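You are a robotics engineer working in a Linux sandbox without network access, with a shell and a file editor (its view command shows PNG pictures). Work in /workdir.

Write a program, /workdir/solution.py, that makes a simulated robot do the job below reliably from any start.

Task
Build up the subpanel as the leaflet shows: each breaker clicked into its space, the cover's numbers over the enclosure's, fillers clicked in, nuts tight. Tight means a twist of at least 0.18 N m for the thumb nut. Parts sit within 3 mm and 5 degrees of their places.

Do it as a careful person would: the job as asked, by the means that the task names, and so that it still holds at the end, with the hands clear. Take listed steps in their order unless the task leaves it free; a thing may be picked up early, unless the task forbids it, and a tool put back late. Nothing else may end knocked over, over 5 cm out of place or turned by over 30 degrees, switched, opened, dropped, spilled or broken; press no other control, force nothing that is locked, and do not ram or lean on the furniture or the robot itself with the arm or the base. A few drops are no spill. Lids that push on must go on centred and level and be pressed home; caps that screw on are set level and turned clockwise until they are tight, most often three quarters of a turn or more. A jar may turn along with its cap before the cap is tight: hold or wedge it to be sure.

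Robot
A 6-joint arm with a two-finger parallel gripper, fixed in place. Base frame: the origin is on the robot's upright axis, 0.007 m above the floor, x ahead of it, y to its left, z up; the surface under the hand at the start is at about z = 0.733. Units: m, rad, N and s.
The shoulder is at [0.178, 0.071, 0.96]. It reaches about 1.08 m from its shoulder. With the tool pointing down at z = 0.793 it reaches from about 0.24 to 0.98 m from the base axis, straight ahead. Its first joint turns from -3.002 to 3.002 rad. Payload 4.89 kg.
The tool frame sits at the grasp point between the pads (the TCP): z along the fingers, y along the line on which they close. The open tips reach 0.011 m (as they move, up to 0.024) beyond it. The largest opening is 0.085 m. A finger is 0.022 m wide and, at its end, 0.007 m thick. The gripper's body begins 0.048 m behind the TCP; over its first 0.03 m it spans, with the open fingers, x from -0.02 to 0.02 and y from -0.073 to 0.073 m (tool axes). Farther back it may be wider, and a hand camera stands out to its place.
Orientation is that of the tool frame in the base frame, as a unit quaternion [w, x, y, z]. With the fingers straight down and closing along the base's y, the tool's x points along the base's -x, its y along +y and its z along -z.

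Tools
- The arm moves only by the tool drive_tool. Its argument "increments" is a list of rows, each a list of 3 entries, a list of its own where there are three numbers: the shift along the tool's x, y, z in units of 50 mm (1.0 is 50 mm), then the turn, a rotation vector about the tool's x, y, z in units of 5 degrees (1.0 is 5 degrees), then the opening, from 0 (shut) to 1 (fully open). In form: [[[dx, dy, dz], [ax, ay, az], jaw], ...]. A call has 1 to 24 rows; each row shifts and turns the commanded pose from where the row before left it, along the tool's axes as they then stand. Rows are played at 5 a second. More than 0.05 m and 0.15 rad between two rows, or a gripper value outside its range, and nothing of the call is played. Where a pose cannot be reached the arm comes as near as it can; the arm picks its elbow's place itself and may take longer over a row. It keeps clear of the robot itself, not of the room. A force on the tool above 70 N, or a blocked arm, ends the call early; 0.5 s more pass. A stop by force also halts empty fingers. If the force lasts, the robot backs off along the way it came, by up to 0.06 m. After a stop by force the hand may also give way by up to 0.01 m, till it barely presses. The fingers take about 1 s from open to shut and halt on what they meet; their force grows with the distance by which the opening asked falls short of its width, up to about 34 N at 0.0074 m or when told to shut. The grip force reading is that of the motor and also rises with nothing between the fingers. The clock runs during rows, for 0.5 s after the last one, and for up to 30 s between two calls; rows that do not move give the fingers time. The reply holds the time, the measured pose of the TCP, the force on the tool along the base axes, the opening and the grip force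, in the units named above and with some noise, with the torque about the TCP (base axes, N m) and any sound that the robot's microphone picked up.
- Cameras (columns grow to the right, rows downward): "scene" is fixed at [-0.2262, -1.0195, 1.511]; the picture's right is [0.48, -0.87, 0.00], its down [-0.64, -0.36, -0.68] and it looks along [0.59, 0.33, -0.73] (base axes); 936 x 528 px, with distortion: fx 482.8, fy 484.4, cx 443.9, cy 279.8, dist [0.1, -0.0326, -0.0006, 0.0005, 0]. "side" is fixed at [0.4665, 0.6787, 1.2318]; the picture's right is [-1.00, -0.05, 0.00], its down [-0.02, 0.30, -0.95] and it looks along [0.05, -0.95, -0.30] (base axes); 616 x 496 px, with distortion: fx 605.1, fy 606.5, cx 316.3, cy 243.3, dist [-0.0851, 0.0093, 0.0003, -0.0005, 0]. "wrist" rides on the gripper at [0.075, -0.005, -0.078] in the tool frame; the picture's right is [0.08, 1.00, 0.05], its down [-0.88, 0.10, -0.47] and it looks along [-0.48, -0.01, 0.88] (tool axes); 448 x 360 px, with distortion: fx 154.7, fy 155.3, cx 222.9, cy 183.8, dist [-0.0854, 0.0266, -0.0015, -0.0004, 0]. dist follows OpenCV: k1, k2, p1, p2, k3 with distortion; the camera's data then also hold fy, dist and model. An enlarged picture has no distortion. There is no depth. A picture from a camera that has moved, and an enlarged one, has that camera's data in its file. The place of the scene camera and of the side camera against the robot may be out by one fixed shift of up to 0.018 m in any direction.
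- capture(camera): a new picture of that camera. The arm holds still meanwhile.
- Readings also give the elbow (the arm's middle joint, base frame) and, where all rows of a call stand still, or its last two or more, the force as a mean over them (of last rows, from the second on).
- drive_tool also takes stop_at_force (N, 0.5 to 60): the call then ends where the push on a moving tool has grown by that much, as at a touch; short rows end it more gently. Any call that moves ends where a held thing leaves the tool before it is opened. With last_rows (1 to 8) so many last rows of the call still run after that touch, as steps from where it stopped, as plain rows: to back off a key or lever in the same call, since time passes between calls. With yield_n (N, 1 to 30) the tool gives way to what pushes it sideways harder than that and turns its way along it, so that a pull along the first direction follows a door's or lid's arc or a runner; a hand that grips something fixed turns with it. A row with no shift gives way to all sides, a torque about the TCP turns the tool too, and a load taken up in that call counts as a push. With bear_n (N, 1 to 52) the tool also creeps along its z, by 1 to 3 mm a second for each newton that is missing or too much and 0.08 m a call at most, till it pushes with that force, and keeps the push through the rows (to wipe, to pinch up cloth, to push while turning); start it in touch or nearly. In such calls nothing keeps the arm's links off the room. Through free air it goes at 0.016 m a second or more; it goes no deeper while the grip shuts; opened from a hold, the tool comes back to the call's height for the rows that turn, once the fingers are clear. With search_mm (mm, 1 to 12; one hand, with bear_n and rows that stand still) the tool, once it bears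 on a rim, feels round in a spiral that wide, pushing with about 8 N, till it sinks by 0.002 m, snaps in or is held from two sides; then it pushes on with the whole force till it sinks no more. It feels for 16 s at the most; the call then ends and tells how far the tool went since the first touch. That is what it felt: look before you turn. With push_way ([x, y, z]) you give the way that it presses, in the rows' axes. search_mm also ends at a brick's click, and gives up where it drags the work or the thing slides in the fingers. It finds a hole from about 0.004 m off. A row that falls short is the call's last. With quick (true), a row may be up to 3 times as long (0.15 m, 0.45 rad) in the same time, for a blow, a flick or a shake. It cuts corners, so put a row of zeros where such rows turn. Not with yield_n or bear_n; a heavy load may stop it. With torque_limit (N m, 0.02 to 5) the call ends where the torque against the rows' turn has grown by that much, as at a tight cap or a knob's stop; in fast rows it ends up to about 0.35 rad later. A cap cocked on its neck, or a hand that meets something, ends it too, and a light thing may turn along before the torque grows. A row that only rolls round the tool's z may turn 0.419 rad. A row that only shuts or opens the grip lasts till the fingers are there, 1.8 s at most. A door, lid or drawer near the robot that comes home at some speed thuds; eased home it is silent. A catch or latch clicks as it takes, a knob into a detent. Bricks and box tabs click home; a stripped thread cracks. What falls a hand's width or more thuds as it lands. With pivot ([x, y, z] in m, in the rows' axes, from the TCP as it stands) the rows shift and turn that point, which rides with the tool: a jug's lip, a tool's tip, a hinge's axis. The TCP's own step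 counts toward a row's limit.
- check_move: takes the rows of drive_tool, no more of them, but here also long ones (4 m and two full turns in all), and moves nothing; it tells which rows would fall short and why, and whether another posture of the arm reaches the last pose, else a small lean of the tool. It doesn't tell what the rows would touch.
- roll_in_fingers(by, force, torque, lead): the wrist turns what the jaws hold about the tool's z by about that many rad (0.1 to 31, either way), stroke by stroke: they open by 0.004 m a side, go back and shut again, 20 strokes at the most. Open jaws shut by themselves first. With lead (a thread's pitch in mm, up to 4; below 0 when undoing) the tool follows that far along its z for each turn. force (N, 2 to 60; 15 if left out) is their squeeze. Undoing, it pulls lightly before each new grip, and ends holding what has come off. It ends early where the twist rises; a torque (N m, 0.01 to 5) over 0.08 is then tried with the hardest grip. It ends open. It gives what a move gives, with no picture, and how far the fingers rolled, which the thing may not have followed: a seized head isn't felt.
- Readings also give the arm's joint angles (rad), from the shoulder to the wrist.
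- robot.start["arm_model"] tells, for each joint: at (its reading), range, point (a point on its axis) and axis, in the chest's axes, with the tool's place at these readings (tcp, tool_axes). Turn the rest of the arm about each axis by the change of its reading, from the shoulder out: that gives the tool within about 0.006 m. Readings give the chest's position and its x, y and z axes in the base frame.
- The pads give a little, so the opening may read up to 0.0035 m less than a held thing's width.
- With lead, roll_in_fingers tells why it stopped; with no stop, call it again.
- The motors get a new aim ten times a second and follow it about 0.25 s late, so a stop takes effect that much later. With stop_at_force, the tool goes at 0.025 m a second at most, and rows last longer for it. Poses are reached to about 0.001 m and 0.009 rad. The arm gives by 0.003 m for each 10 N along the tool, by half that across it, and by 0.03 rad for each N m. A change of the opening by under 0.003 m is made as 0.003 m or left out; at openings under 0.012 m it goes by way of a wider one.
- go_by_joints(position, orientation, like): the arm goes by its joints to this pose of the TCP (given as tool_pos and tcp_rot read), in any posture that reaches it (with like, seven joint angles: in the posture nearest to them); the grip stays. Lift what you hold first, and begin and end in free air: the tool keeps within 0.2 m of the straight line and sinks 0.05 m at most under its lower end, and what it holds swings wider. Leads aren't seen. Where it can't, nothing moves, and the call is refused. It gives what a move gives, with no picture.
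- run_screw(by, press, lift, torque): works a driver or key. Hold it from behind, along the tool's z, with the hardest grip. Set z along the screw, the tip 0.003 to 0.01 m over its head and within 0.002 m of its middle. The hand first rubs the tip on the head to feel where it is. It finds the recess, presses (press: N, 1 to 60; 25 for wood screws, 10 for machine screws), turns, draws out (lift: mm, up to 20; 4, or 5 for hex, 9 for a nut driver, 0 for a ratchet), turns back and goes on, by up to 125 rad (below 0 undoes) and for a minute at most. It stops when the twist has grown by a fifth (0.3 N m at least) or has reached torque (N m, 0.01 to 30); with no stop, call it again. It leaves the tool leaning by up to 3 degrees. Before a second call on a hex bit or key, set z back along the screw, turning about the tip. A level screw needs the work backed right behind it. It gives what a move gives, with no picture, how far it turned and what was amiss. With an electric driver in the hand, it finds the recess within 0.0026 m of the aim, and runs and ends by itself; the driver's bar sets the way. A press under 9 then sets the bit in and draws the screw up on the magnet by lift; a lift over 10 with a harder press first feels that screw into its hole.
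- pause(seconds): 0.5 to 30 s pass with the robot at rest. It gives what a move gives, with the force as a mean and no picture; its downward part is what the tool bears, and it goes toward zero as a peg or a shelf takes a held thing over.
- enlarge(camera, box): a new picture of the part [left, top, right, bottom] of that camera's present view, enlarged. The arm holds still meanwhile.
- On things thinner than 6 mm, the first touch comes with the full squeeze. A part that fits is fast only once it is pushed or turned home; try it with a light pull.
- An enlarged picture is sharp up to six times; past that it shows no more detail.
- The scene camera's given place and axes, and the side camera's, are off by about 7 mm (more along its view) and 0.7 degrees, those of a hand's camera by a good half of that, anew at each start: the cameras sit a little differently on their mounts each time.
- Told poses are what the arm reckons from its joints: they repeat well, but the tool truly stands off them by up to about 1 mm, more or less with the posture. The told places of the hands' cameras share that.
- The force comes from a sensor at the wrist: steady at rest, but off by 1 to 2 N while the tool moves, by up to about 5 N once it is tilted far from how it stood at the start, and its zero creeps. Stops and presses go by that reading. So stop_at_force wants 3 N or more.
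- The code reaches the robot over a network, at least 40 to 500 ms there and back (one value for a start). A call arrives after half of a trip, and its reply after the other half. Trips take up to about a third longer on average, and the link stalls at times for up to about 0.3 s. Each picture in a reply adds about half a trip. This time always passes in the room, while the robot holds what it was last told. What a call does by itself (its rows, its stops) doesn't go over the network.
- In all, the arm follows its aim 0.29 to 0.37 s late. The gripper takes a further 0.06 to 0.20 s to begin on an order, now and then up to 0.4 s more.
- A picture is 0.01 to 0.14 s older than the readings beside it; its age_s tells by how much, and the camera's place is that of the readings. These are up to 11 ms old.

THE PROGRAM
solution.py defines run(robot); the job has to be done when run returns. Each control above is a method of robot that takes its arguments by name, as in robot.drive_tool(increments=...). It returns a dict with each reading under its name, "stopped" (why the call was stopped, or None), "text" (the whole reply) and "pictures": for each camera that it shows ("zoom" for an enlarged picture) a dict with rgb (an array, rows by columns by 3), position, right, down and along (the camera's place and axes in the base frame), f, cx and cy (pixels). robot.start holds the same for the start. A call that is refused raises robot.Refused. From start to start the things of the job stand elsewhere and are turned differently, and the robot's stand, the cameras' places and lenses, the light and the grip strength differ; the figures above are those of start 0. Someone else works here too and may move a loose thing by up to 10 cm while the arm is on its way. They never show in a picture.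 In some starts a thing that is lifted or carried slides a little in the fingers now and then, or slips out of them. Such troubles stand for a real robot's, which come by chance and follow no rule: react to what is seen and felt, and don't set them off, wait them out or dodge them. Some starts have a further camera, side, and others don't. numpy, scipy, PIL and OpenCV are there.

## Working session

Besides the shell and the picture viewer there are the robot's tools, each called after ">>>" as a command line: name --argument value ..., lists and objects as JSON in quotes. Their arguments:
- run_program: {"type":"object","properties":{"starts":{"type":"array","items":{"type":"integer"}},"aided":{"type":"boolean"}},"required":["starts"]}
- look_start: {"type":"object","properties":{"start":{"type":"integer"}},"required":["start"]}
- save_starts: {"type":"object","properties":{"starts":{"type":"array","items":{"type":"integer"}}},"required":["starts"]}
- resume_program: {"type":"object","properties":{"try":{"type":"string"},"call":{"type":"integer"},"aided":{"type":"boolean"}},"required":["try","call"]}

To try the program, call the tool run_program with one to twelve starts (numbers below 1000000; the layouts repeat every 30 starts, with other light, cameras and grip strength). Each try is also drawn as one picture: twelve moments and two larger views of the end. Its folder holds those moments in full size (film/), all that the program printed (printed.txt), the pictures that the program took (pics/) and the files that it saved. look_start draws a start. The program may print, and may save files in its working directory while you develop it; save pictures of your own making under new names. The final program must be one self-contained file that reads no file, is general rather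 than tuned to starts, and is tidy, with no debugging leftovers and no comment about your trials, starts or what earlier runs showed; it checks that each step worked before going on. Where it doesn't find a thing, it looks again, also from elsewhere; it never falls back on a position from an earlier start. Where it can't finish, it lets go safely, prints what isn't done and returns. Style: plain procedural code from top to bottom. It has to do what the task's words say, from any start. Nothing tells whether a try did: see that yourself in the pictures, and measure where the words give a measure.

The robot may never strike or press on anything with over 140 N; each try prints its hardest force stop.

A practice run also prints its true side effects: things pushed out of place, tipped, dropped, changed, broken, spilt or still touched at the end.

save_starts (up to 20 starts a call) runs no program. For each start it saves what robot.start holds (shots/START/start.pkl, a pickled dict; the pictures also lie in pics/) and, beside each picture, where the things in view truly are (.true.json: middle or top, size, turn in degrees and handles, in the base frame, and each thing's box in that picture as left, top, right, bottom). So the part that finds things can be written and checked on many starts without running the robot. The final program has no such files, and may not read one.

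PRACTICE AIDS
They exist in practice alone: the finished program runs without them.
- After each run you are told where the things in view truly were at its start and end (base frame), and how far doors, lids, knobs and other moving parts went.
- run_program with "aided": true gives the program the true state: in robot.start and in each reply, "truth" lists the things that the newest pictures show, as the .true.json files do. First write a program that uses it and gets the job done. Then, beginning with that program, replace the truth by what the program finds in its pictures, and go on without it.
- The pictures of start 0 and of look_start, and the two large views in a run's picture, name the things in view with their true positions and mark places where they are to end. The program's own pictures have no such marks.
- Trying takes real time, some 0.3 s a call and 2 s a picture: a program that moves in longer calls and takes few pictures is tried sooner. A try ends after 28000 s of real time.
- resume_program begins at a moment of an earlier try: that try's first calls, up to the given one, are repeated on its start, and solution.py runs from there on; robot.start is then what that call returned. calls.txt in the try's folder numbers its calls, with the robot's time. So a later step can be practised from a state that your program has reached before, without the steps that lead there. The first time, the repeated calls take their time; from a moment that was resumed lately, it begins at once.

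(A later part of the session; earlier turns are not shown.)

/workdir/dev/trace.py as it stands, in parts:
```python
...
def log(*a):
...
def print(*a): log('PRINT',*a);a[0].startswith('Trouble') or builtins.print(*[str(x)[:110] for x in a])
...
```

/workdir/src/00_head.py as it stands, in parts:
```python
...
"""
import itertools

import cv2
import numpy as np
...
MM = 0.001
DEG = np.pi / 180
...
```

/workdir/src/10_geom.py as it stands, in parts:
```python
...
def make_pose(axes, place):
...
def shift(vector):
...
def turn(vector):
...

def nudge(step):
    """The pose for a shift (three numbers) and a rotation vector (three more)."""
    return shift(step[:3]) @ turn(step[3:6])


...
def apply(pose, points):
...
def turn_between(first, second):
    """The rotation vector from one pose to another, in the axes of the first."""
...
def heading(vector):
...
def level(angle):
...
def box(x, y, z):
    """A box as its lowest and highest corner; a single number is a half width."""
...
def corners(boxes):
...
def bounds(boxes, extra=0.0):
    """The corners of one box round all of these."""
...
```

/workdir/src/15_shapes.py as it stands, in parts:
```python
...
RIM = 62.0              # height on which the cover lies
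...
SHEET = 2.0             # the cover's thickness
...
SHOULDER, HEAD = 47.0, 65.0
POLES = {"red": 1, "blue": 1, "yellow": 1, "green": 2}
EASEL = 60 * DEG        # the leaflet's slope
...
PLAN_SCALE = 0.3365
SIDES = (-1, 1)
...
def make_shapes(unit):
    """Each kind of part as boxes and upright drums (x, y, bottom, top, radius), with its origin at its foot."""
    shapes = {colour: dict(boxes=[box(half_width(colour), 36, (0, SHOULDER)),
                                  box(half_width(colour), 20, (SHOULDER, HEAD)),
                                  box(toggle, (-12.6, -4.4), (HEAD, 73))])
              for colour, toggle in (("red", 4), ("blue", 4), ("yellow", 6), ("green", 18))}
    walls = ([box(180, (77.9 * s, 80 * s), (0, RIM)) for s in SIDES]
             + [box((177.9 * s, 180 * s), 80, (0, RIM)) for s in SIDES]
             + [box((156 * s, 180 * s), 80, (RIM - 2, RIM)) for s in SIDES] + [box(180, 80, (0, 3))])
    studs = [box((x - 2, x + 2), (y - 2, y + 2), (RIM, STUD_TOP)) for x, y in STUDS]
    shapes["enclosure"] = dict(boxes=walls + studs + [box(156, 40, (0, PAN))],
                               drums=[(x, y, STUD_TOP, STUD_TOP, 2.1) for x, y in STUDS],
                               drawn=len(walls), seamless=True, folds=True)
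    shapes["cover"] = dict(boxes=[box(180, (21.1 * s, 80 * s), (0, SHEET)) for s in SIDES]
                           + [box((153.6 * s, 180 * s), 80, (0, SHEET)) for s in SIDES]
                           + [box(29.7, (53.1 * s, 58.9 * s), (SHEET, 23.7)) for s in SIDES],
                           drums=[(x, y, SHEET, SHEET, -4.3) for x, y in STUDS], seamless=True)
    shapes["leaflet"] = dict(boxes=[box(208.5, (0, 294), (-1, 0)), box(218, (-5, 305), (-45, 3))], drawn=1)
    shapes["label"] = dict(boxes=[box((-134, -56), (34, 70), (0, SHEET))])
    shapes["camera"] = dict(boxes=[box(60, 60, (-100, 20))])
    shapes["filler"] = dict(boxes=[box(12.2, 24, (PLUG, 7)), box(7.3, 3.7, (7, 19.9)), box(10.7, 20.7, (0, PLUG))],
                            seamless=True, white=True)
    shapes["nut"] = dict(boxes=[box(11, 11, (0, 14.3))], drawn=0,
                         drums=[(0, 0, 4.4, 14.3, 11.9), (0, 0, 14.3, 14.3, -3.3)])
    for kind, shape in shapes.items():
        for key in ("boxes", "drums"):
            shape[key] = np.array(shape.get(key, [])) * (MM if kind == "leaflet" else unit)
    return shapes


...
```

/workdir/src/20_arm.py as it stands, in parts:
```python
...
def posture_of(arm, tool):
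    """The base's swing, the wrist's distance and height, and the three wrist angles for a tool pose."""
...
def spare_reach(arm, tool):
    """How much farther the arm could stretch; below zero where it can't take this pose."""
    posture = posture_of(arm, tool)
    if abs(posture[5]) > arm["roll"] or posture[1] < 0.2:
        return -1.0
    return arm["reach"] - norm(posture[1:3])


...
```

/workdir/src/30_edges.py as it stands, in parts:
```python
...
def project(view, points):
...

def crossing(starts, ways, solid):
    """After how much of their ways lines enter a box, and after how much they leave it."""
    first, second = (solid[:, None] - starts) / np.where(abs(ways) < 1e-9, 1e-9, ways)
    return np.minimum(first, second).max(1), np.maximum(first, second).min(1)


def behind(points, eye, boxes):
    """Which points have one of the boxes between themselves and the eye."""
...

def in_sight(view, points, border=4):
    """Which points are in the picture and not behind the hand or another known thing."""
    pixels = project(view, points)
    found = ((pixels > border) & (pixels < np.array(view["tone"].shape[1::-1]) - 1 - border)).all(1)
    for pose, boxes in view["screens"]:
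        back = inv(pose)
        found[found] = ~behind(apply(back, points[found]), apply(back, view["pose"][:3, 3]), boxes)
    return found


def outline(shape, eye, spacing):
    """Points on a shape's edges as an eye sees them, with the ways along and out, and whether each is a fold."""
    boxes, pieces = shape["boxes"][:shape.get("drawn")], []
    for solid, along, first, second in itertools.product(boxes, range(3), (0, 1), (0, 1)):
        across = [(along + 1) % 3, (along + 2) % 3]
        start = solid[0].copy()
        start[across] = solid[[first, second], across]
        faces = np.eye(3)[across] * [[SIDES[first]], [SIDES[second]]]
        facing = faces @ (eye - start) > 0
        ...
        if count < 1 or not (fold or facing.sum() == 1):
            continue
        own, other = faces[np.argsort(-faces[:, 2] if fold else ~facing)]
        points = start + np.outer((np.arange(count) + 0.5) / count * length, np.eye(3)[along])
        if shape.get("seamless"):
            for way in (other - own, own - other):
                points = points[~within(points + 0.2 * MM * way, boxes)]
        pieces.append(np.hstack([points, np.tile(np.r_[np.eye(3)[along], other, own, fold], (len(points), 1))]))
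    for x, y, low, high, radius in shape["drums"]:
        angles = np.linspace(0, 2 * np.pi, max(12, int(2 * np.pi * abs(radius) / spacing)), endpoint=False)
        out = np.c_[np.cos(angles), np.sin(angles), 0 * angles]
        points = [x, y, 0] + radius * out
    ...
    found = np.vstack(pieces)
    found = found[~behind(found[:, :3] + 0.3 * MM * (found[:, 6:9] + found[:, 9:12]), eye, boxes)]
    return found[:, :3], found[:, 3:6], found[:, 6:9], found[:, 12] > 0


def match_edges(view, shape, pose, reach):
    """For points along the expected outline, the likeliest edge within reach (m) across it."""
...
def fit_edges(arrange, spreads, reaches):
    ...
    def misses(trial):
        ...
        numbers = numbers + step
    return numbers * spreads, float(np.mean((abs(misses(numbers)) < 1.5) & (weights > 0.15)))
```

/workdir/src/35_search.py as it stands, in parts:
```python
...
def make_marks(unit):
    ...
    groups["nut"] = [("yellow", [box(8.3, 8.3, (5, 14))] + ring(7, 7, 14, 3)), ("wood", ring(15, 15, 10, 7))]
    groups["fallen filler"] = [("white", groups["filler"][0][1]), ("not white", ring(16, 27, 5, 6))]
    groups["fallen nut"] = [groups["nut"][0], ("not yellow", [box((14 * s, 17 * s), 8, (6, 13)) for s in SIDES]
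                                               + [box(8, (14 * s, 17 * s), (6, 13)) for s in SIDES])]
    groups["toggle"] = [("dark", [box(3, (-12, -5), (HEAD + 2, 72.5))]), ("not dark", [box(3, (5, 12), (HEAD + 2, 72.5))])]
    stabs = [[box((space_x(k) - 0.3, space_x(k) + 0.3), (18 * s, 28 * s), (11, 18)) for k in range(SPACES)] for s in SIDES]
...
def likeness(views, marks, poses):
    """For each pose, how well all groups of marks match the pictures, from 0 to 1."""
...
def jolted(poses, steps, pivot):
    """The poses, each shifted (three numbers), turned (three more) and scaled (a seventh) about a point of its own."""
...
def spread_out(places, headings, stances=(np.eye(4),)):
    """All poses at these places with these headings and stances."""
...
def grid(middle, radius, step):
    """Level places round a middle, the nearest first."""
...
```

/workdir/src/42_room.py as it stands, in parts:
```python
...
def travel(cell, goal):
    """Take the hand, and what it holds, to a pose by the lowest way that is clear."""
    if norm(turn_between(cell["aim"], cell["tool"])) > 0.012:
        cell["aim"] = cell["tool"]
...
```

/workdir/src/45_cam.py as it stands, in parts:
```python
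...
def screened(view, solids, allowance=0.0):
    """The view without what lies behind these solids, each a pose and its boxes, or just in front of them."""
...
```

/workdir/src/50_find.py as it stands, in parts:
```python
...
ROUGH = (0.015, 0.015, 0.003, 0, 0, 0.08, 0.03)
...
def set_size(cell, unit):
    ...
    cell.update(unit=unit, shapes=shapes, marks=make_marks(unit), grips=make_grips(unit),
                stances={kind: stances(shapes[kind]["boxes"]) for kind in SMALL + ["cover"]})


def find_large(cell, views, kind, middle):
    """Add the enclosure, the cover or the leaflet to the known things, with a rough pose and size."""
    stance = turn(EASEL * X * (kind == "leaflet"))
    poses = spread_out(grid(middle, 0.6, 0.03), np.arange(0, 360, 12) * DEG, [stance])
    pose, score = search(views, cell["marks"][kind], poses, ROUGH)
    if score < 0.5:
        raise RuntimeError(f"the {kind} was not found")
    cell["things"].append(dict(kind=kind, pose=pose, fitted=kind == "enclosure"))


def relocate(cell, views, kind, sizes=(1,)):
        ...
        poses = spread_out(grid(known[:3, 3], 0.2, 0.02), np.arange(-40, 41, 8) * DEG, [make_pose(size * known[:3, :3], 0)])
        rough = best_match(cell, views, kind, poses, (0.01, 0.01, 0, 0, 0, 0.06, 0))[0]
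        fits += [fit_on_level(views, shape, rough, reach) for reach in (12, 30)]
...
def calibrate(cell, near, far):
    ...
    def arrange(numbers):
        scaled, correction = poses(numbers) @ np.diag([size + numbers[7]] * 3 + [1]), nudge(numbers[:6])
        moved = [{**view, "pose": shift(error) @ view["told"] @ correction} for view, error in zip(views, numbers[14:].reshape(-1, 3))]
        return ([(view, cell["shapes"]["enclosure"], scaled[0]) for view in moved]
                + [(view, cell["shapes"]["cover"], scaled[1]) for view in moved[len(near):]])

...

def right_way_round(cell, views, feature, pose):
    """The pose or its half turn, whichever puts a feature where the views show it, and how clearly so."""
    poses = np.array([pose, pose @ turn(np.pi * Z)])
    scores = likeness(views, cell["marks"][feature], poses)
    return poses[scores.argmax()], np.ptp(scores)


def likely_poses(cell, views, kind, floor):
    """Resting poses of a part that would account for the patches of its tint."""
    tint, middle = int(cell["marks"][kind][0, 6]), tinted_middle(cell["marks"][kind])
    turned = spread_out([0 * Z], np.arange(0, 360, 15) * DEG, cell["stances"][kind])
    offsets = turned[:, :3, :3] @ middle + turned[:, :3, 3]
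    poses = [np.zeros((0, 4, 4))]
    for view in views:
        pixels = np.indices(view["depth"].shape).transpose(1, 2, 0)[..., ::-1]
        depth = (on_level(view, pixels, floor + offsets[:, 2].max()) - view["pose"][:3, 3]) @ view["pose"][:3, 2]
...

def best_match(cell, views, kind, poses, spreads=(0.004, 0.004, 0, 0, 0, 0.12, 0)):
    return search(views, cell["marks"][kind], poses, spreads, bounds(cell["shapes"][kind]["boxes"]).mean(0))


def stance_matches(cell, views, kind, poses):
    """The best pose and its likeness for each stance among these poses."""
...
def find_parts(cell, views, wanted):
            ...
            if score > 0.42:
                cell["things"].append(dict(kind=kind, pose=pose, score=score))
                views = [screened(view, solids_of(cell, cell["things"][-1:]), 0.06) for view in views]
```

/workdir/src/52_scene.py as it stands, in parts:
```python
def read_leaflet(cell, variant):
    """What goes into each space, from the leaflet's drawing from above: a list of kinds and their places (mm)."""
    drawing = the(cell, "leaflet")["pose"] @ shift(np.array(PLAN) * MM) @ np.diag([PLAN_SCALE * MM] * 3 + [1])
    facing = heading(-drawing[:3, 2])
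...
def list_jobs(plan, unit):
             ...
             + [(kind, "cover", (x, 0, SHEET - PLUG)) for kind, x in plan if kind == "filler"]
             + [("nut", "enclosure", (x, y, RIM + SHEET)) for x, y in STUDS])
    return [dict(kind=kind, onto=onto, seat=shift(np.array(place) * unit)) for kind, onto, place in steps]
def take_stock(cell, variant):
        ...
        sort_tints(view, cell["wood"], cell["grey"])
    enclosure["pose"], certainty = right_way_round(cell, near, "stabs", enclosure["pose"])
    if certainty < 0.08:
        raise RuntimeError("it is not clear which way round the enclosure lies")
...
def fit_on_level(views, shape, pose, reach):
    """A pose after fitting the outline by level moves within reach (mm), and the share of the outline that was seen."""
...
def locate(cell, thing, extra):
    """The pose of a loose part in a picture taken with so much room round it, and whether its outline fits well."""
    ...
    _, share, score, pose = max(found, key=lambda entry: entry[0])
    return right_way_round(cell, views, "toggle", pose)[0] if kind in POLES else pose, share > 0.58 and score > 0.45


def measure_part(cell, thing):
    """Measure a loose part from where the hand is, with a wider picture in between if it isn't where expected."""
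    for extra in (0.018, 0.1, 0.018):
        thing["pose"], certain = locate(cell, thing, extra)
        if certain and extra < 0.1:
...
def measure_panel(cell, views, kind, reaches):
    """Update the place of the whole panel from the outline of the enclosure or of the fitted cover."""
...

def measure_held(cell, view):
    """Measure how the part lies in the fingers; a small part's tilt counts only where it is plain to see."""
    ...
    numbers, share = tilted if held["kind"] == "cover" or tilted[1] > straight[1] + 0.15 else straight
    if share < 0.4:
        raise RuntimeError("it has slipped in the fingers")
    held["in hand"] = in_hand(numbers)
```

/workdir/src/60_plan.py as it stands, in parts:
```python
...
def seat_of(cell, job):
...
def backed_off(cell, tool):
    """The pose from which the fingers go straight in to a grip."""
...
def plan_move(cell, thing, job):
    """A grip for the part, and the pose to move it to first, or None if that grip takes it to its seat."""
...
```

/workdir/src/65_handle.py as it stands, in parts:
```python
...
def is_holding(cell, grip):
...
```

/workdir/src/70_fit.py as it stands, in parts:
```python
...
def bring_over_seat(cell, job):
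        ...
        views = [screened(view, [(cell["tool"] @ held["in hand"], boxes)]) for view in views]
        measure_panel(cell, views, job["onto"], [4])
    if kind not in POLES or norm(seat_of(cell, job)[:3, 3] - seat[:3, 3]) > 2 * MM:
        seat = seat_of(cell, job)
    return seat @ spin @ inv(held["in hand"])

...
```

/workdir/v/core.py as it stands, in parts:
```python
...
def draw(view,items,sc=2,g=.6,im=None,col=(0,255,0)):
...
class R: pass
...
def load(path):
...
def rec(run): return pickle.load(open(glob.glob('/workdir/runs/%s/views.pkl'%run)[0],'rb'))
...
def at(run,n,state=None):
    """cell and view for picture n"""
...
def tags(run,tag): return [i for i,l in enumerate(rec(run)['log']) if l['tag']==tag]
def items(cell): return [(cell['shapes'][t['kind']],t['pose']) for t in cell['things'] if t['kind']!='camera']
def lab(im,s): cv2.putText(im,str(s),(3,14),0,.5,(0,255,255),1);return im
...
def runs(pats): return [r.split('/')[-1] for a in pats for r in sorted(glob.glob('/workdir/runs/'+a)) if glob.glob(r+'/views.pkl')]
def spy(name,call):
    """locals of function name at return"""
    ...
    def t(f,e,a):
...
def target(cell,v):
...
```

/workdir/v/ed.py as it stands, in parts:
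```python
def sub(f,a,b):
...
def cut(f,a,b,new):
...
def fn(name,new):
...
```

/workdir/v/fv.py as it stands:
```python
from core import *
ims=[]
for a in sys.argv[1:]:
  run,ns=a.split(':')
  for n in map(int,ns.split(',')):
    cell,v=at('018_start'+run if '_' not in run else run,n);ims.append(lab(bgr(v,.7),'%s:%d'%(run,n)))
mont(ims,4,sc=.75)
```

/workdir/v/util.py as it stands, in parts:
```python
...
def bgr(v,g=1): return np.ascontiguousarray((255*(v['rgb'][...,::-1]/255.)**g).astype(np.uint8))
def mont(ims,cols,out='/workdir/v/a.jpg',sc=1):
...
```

```bash
cd /workdir/v && export OMP_NUM_THREADS=1; cat > st.py <<'E'
from core import *
ims=[]
for run in runs(sys.argv[1:]):
    T=tags(run,'bring_over_seat')
    for n in T:
        if n-1 in T or rec(run)['log'][n]['state']['held']['kind']!='nut': continue
        cell,v=at(run,n);_,w=at(run,n+1);cell['held']=dict(cell['held']);measure_held(cell,v);job=cell['jobs'][0]
        measure_panel(cell,[screened(x,[(cell['tool']@cell['held']['in hand'],cell['shapes']['nut']['boxes'])]) for x in (v,w)],'enclosure',[4])
        stud=dict(boxes=np.array([box(1,1,(0,13))])*MM,drawn=0,drums=np.array([(0,0,14,14,2.1),(0,0,0,0,-4.3)])*cell['unit'])
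        ims.append(lab(draw(v,[(cell['shapes']['nut'],v['tool']@cell['held']['in hand']),(stud,seat_of(cell,job))],1,.8),run[9:]+':%d'%n))
mont(ims[:12],4,sc=.8)
E
python3 st.py 018_start10 018_start16 018_start19
```

```text
(no output)
```

View /workdir/v/a.jpg

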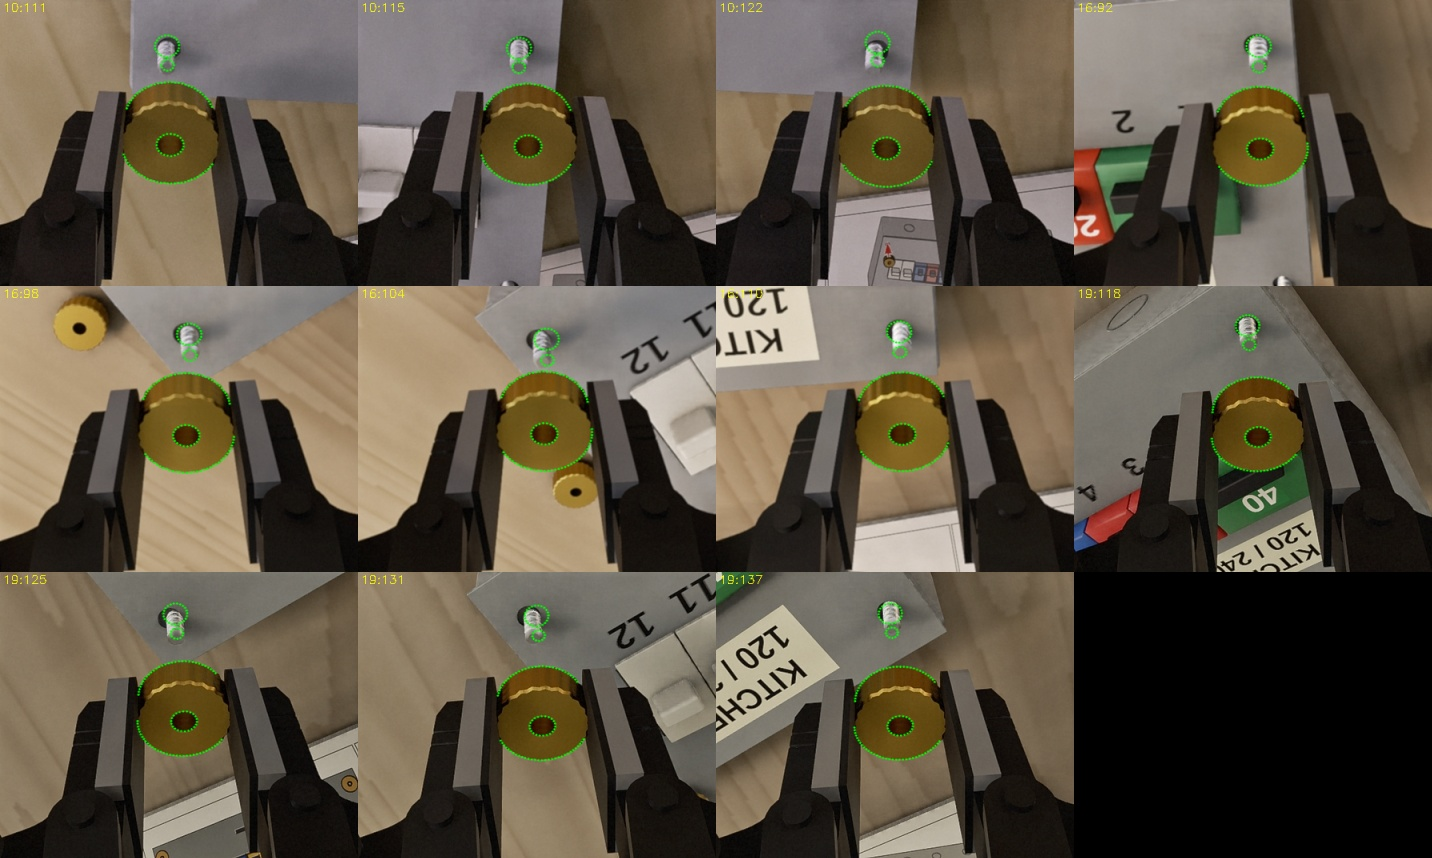

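```bash
cd /workdir/v && export OMP_NUM_THREADS=1; cat > st0.py <<'E'
from core import *
out=[]
for run in runs(sys.argv[1:]):
    T=tags(run,'bring_over_seat');L=open('/workdir/runs/%s/log.txt'%run).read().split('\n');M={int(l.split()[0]):l for l in open('/workdir/runs/%s/moves.txt'%run)}
    for n in T:
        if n-1 in T or rec(run)['log'][n]['state']['held']['kind']!='nut': continue
        cell,v=at(run,n);_,w=at(run,n+1);cell['held']=dict(cell['held']);measure_held(cell,v);job=cell['jobs'][0]
        try: measure_panel(cell,[screened(x,[(cell['tool']@cell['held']['in hand'],cell['shapes']['nut']['boxes'])]) for x in (v,w)],'enclosure',[4])
        except RuntimeError: continue
        td=[l.split() for l in L if ' touch_down v%d '%(n+1) in l];td=[t for t in td if 3<float(t[4])<9.6]
        got=None
        if td:
            p=np.array(M[int(td[0][3][1:])].split('[')[1].split(']')[0].split(),float)*MM
            got=apply(make_pose(cell['tool'][:3,:3],p),cell['held']['in hand'][:3,3])
        out.append(dict(name=run[9:]+':%d'%n,v=v,seat=seat_of(cell,job),unit=cell['unit'],got=got))
pickle.dump(out,open('studs.pkl','wb'));print(len(out))
E
python3 st0.py '017*' '018*'; cat > st1.py <<'E'
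from core import *
def crop(v,P,r=40,sc=2.5):
    u=project(v,P).round().astype(int);w={**v,'rgb':np.pad(v['rgb'],((r,r),(r,r),(0,0)))[u[1]:u[1]+2*r,u[0]:u[0]+2*r],'centre':v['centre']-u+r};return w
if __name__=='__main__':
  S=pickle.load(open('studs.pkl','rb'))
  mont([lab(cv2.resize(bgr(crop(s['v'],apply(s['seat'],6*MM*Z),34)),None,fx=2.5,fy=2.5,interpolation=cv2.INTER_CUBIC),s['name']) for s in S[::2]][:16],8)
E
python3 st1.py
```

```text
39
```

View /workdir/v/a.jpg

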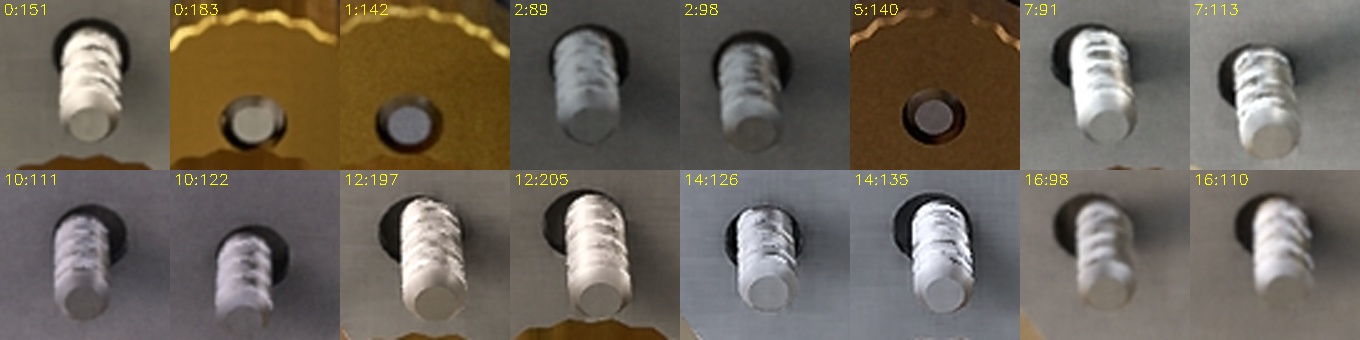

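```bash
cd /workdir/v && export OMP_NUM_THREADS=1
sed 's/bgr(v,.7)/tintim(v)/; s/sc=.75/sc=.6/' fv.py > ft.py; python3 ft.py 11:70,75 9:33,36 13:32,34,41 18:115,117 15:36,72,172
```

```text
(no output)
```

View /workdir/v/a.jpg

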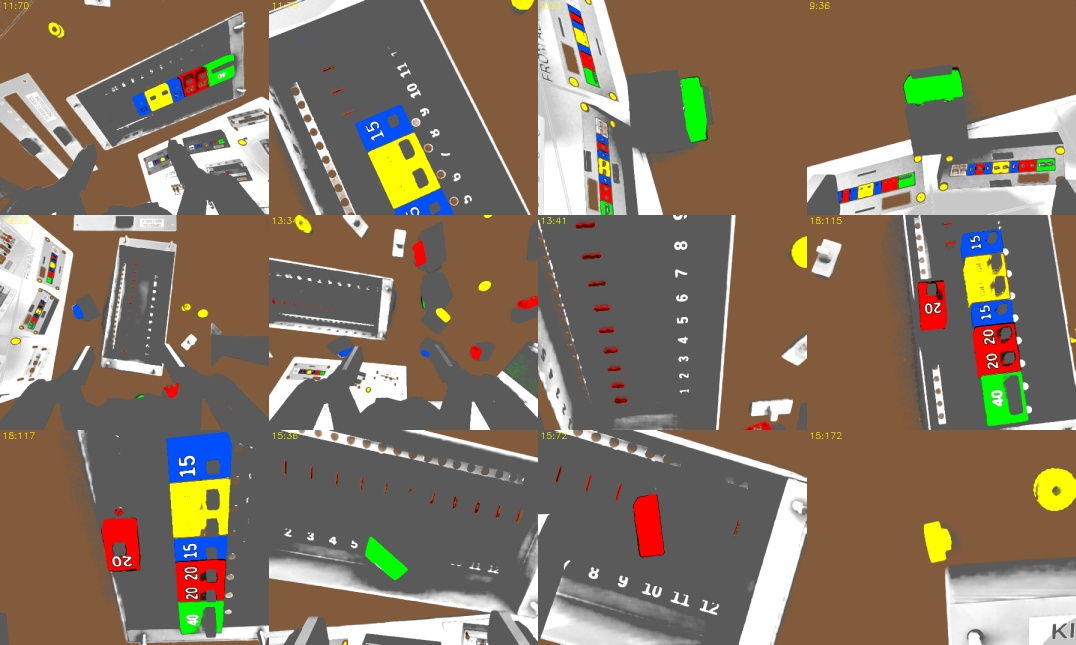

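```bash
cd /workdir/v && export OMP_NUM_THREADS=1; cp -r ../src ../src_018; cat > e1.py <<'E'
from ed import *
fn('search','''
def search(rate, probes, poses, spreads, pivot=0 * Z):
    """The best pose near the best of these, and its rating; spreads are of the place, the turn and the size."""
    dice, count = np.random.default_rng(0), 768
    if len(poses) > count:
        rough = [rate(probes[::4], chunk) for chunk in np.array_split(poses, len(poses) // 2000 + 1)]
        poses = poses[np.argsort(-np.concatenate(rough))[:count]]
    scores = rate(probes, poses)
    for k, kept in enumerate((96, 48, 24, 12, 6, 3, 2, 1)):
        best = np.argsort(-scores)[:kept]
        children = min(count // len(best), 100)
        steps = dice.normal(size=(len(best) * children, 7)) * spreads * 0.75 ** k
        steps[::children] = 0
        poses = jolted(np.repeat(poses[best], children, axis=0), steps, pivot)
        scores = rate(probes, poses).reshape(len(best), children)
        poses, scores = poses[np.arange(len(best)) * children + scores.argmax(1)], scores.max(1)
    return poses[0], scores[0]
''')
fn('best_match','''
def best_match(cell, views, kind, poses, spreads=(0.004, 0.004, 0, 0, 0, 0.12, 0)):
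    return search(partial(likeness, views), cell["marks"][kind], poses, spreads, bounds(cell["shapes"][kind]["boxes"]).mean(0))
''')
fn('find_large','''
def find_large(cell, views, kind, middle):
    """Add the enclosure, the cover or the leaflet to the known things, with a rough pose and size."""
    poses = spread_out(grid(middle, 0.6, 0.03), np.arange(0, 360, 12) * DEG, [turn(EASEL * X * (kind == "leaflet"))])
    pose, score = max((search(partial(likeness, views), cell["marks"][kind], poses @ scaled(size), ROUGH)
                       for size in (0.93, 1, 1.08)), key=lambda match: match[1])
    if score < 0.5:
        raise RuntimeError(f"the {kind} was not found")
    cell["things"].append(dict(kind=kind, pose=pose, fitted=kind == "enclosure"))
''')
sub('00_head.py','import itertools\n','import itertools\nfrom functools import partial\n')
sub('10_geom.py','def nudge(step):','def scaled(size):\n    return make_pose(size * np.eye(3), 0)\n\n\ndef nudge(step):')
sub('50_find.py','scaled, correction = poses(numbers) @ np.diag([size + numbers[7]] * 3 + [1]), nudge','sized, correction = poses(numbers) @ scaled(size + numbers[7]), nudge')
sub('50_find.py','scaled[0]','sized[0]');sub('50_find.py','scaled[1]','sized[1]')
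sub('52_scene.py','np.diag([PLAN_SCALE * MM] * 3 + [1])','scaled(PLAN_SCALE * MM)')
# drums
cut('30_edges.py','    for x, y, low, high, radius in shape["drums"]:','    return found[:, :3]','''    found = np.vstack(pieces + [drum_outline(drum, eye, spacing) for drum in shape["drums"]])
    lifted = found[:, :3] + 0.3 * MM * (found[:, 6:9] + found[:, 9:12])
    found = found[~behind(lifted, eye, boxes) & ~behind_drums(lifted, eye, shape["drums"])]
''')
sub('30_edges.py','def outline(shape','''def drum_outline(drum, eye, spacing):
    """The rims and sides that bound a drum for an eye: rows of a point and its ways along, out and up."""
    x, y, low, high, radius = drum
    aside, rows = eye - [x, y, eye[2]], []
    for angle in np.linspace(0, 2 * np.pi, max(16, int(2 * np.pi * abs(radius) / spacing)), endpoint=False):
        out = level(angle)
        rows += [np.r_[[x, y, z] + radius * out, -out[1], out[0], 0, out, side * Z, 0] for z, side in ((low, -1), (high, 1))
                 if (aside @ out > radius) != (side * (eye[2] - z) > 0)]
    for side, z in itertools.product(SIDES, np.arange(low + spacing / 2, high, spacing)):
        out = level(heading(aside) + side * np.arccos(radius / max(norm(aside), radius)))
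        rows += [np.r_[[x, y, z] + radius * out, Z, out, out, 0]] * int(norm(aside) > radius)
    return np.reshape(rows, (-1, 13))


def outline(shape''')
sub('30_edges.py','def in_sight(','''def behind_drums(points, eye, drums):
    """Which points have one of the drums between themselves and the eye."""
    ways = (eye - points) / norm(eye - points, axis=1, keepdims=True)
    steps, found = points + np.arange(0.5, 25)[:, None, None] * MM * ways, np.zeros(len(points), bool)
    for x, y, low, high, radius in drums:
        if high > low:
            found |= ((norm(steps[..., :2] - [x, y], axis=2) < radius) & (abs(2 * steps[..., 2] - low - high) < high - low - MM)).any(0)
    return found


def in_sight(''')
cut('15_shapes.py','    shapes["nut"] =','    for kind, shape','''    shapes["nut"] = dict(boxes=[box(x, y, (4.4, 14.3)) for x, y in ((11.6, 2.5), (10, 6.4), (6.4, 10), (2.5, 11.6))]
                         + [box(6, 3, (0, 4.4)), box(3, 6, (0, 4.4))], drawn=0,
                         drums=[(0, 0, 4.4, 14.3, 11.9), (0, 0, 0, 4.4, 6.3), (0, 0, 14.3, 14.3, -3.3), (0, 0, 0, 0, -3.3)])
    shapes["stud"] = dict(boxes=[box(3, 3, (0, 14))], drawn=0, drums=[(0, 0, -1, 12.7, 3)])
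''')
E
python3 e1.py; cat > st2.py <<'E'
from st1 import *
S=pickle.load(open('studs.pkl','rb'));ims=[];E=[]
for s in S:
    if s['got'] is None: continue
    sh=make_shapes(s['unit'])['stud'];v=s['v']
    hole=dict(boxes=sh['boxes'],drawn=0,drums=np.array([(0,0,0,0,-4.3)])*s['unit'])
    def strength(p):
        m=match_edges(v,sh,p,.3*MM);miss=(project(v,apply(p,m['points']))*m['normals']).sum(1)-m['places'];return (m['weights']/(1+miss**2)).mean()
    fits=[fit_on_level([v],sh,shift(o)@s['seat'],1.5) for o in grid(0*Z,3.1*MM,1.5*MM)]
    p,q=max(fits,key=lambda f:f[1]);p2=max(fits,key=lambda f:strength(f[0]))[0]
    t=v['tool'][:3,:3]
    E.append(np.r_[((s['got']-s['seat'][:3,3])@t)[:2],((s['got']-p[:3,3])@t)[:2],((s['got']-p2[:3,3])@t)[:2]]*1e3)
    w=crop(v,apply(s['seat'],6*MM*Z),34);w['screens']=[];ims.append(lab(draw(w,[(sh,p)],2.5,1),s['name']+' %.2f'%q))
E=np.array(E);print(E.mean(0),E.std(0),abs(E).max(0));mont(ims[:24],8)
E
python3 st2.py
```

```text
[ 0.29 -0.3   0.38  0.16  0.37  0.16] [0.65 0.72 0.44 0.3  0.44 0.3 ] [1.82 2.06 1.31 0.88 1.3  0.88]
```

View /workdir/v/a.jpg

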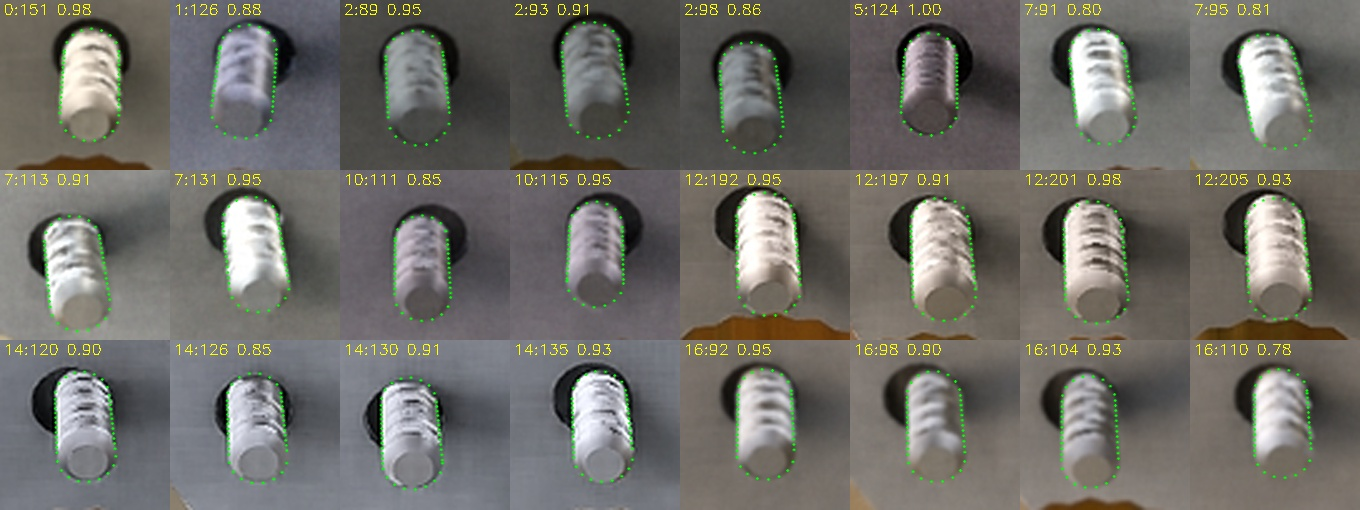

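```bash
cd /workdir && ls runs/018_start8 | head -20; grep -n "^ *49[67]\b" runs/018_start8/calls.txt | cut -c1-400; grep -n "^ *43[45]\b" runs/018_start19/calls.txt | cut -c1-400; cd v; export OMP_NUM_THREADS=1; python3 - <<'E'
from core import *
import core
cell,v=at('018_start8',145);t=target(cell,v);core.look=lambda c,p:v
t['pose'],ok=locate(cell,t,.018);g,tg=plan_move(cell,t,cell['jobs'][0]);goal=backed_off(cell,t['pose']@g['spin']@g['pose'])
print(goal[:3,3],posture_of(cell['arm'],goal),posture_of(cell['arm'],cell['tool']),posture_of(cell['arm'],rec('018_start8')['end']['tool']))
cell,v=at('018_start19',62);t=target(cell,v);core.look=lambda c,p:v
t['pose'],ok=locate(cell,t,.018);g,tg=plan_move(cell,t,cell['jobs'][0]);goal=tg@g['spin']@g['pose']
for b in (0,.03,.06): print((goal@shift(-b*Z))[:3,3]*1e3,posture_of(cell['arm'],goal@shift(-b*Z)))
print(rec('018_start8')['start']['arm_model']['range'])
E
```

```text
calls.txt
film
film.png
log.txt
moves.txt
pics
printed.txt
solution.py
views.pkl
496:496 917.1 s enlarge
497:497 921.5 s drive_tool
434:434 861.0 s drive_tool
435:435 863.7 s drive_tool
[0.62 0.16 0.81] [ 0.4   0.46 -0.05  0.2  -1.04 -1.8 ] [-0.14  0.5   0.14 -0.    0.   -0.66] [ 0.48  0.46  0.08  0.05 -1.01 -1.6 ]
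[663.1  493.76 766.19] [ 0.77  0.63 -0.12  0.44 -0.99 -2.08]
[640.6  506.75 781.19] [ 0.81  0.63 -0.1   0.39 -1.   -2.02]
[618.1  519.74 796.19] [ 0.84  0.62 -0.08  0.34 -1.01 -1.96]
[[-2.96706, 2.96706], [-1.65806, 1.95477], [0.0, 0.0], [0.03491, 2.86234], [-1.15192, 4.76475], [-2.96706, 2.96706], [-3.05433, 3.05433]]
```

```bash
cd /workdir/v; export OMP_NUM_THREADS=1; python3 - <<'E'
from core import *
P=[]
for run in runs(['017*','018*']):
    d=rec(run);P+=[posture_of(l['state']['arm'],l['state']['tool']) for l in d['log'] if l['tag']=='locate']
P=np.array(P);P=P[np.argsort(P[:,4])];print(P[:7,3:],P[-4:,3:])
E
```

```text
[[-0.06 -0.79 -1.49]
 [ 0.03 -0.79 -1.61]
 [ 0.01 -0.79 -1.59]
 [ 0.01 -0.79 -1.58]
 [ 0.04 -0.79 -1.63]
 [ 0.05 -0.79  1.5 ]
 [-0.   -0.78  1.57]] [[ 0.05  0.79  1.64]
 [-0.02  0.79  1.54]
 [-0.07  0.79  1.48]
 [-0.02  0.79 -1.6 ]]
```

```bash
cd /workdir/v && export OMP_NUM_THREADS=1; cat > e2.py <<'E'
from ed import *
sub('00_head.py','import partial','import partial, reduce')
sub('15_shapes.py','(0, 0, -1, 12.7, 3)','(0, 0, -0.4, 13.1, 3)')
sub('15_shapes.py','box(toggle, (-12.6, -4.4), (HEAD, 73))])','box(toggle, (-12.6, -4.4), (HEAD, 73))], dark=(0, 2))')
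fn('stances','''
def stances(shape):
    """The poses in which a part can rest on a level top, with its middle over the origin; upright comes first."""
    boxes, found = shape["boxes"], []
    points, volumes = corners(boxes), (boxes[:, 1] - boxes[:, 0]).prod(1)
    middle = volumes @ boxes.mean(1) / volumes.sum()
    for normal in np.unique(ConvexHull(points).equations[:, :3].round(6), axis=0):
        if shape.get("round") and (normal[0] < 0 or normal[1] != 0):
            continue
        pose = make_pose(Rotation.align_vectors([-Z], [normal])[0].as_matrix(), 0) @ shift(-middle)
        lying = apply(pose, points)
        foot = lying[lying[:, 2] < lying[:, 2].min() + 0.1 * MM, :2].astype(np.float32) / MM
        if cv2.pointPolygonTest(cv2.convexHull(foot), (0, 0), True) * MM > -0.1 * lying[:, 2].min():
            found.append(shift(-lying[:, 2].min() * Z) @ pose)
    return sorted(found, key=lambda pose: -pose[2, 2])
''')
sub('15_shapes.py','box(3, 6, (0, 4.4))], drawn=0,','box(3, 6, (0, 4.4))], drawn=0, round=True,')
sub('50_find.py','stances(shapes[kind]["boxes"])','stances(shapes[kind])')
sub('20_arm.py','or posture[1] < 0.2:','or abs(posture[4]) > 0.9 or posture[1] < 0.2:')
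fn('crossing','''
def crossing(starts, ways, solid):
    """After how much of their ways lines enter a box, and after how much they leave it."""
    first, second = ((corner - starts) / (ways + 1e-12) for corner in solid.astype(ways.dtype))
    return reduce(np.maximum, np.minimum(first, second).T).T, reduce(np.minimum, np.maximum(first, second).T).T
''')
sub('30_edges.py','(abs(misses(numbers)) < 1.5)','(abs(misses(numbers)) < np.maximum(slack, 1.5))')
cut('35_search.py','    groups["fallen filler"]','    groups["toggle"]','')
sub('42_room.py','''    if norm(turn_between(cell["aim"], cell["tool"])) > 0.012:''','''    if norm(turn_between(cell["aim"], cell["tool"])) > 0.012 or norm((cell["aim"] - cell["tool"])[:3, 3]) > 4 * MM:''')
fn('right_way_round','''
def right_way_round(cell, views, feature, pose):
    """The pose, or its half turn if that puts a feature where the views show it, and whether they show it clearly."""
    poses = np.array([pose, pose @ turn(np.pi * Z)])
    kept, turned = likeness(views, cell["marks"][feature], poses)
    return poses[int(turned > kept + 0.08)], abs(turned - kept) > 0.08


def with_toggle(cell, views, kind, pose):
    """A breaker's pose with the toggle at the end at which it is seen; any other part's pose as it is."""
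    if kind not in POLES:
        return pose, True
    body = [(pose, cell["shapes"][kind]["boxes"][:2])]
    return right_way_round(cell, [screened(view, body) for view in views], "toggle", pose)
''')
sub('50_find.py','dict(kind=kind, pose=pose, score=score)','dict(kind=kind, pose=with_toggle(cell, views, kind, pose)[0], score=score)')
sub('52_scene.py','certainty = right','clear = right');sub('52_scene.py','if certainty < 0.08:','if not clear:')
cut('52_scene.py','    return right_way_round(cell, views, "toggle"','\n\n\ndef measure_part','''    pose, clear = with_toggle(cell, views, kind, pose @ turn(np.pi * Z * (pose[:3, 1] @ known[:3, 1] < 0)))
    return pose, (clear or pose[2, 2] < 0.9) and score > 0.45 and share > (0.45 if score > 0.85 else 0.58)''')
sub('52_scene.py','def measure_held(','''def measure_stud(cell, view, job):
    """Move a nut's seat to where its stud stands in the cover's hole."""
    seat = seat_of(cell, job)
    pose, share = max((fit_on_level([view], cell["shapes"]["stud"], shift(offset) @ seat, 1.5)
                       for offset in grid(0 * Z, 3.5 * MM, 1.5 * MM)), key=lambda fit: fit[1])
    if share < 0.55:
        raise RuntimeError("its stud is not to be seen")
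    job["seat"] = job["seat"] @ shift(apply(inv(seat), pose[:3, 3]))


def measure_held(''')
sub('52_scene.py','("nut", "enclosure", (x, y, RIM + SHEET))','("nut", "cover", (x, y, SHEET))')
sub('52_scene.py','    if share < 0.4:\n','    if share < 0.4 or not is_holding(cell, held["grip"]):\n')
sub('70_fit.py','''job["onto"], [4])
''','''job["onto"], [4])
    if kind == "nut":
        measure_stud(cell, views[0], job)
''')
E
python3 e2.py; cat > lo.py <<'E'
from core import *
import core
bad=[];st={}
for run in runs(sys.argv[2:]):
  for n in tags(run,'locate'):
    cell,v=at(run,n);t=target(cell,v)
    if t['kind'] not in sys.argv[1]: continue
    core.look=lambda c,p:v
    l=spy('locate',lambda:locate(cell,t,.018));p,ok=l['ret']
    st.setdefault((t['kind'] if t['kind'] not in POLES else 'b',round(p[2,2])),[]).append((l['share'],l['score'],l['clear']))
    if not ok or abs(p[2,2]-t['pose'][2,2])>.1: print(run[9:],n,t['kind'],'%.2f %.2f'%(l['share'],l['score']),l['clear'],p[2,:3]);bad.append(lab(draw(v,[(cell['shapes'][t['kind']],p)],1,.8),n))
for k,a in st.items(): print(k,len(a),np.percentile(np.array(a,float),[0,10,50],axis=0).T.ravel(),np.mean(a,0)[2])
if bad: mont(bad[:12],4,sc=.6)
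E
python3 lo.py nut,filler '018*' & python3 lo.py red,green,blue,yellow 018_start{8,14,17,19}; wait
```

```text
('filler', 1) 18 [0.56 0.58 0.82 0.91 0.92 0.93 1.   1.   1.  ] 1.0
('nut', 1) 54 [0.5  0.63 0.71 0.73 0.89 0.94 1.   1.   1.  ] 1.0
('b', 0) 101 [0.7  0.8  0.89 0.65 0.8  0.87 0.   0.   1.  ] 0.6138613861386139
('b', 1) 30 [0.89 0.9  0.96 0.69 0.71 0.77 1.   1.   1.  ] 1.0
```

```bash
cd /workdir/v && export OMP_NUM_THREADS=1; cat > nu.py <<'E'
from st1 import *
import core
ims=[]
for run,n in (('018_start10',152),('018_start10',153),('018_start10',119),('018_start16',97),('018_start15',171),('018_start15',172)):
    cell,v=at(run,n);sh=cell['shapes']['nut']
    P=likely_poses(cell,[v],'nut',cell['table']);P=P[norm(project(v,P[:,:3,3])-[224,180],axis=1)<110]
    for p,_ in stance_matches(cell,[v],'nut',P):
        p,q=fit_on_level([v],sh,p,9);r=int(v['f']*.017/norm(p[:3,3]-v['pose'][:3,3]));w=crop(v,apply(p,8*MM*Z),r);w['screens']=[]
        ims.append(lab(draw(w,[(sh,p)],100/r,.8),'%.1f: %.2f %.2f'%(p[2,2],q,likeness([v],cell['marks']['nut'],p[None])[0])))
mont(ims,6)
E
python3 nu.py
```

```text
(no output)
```

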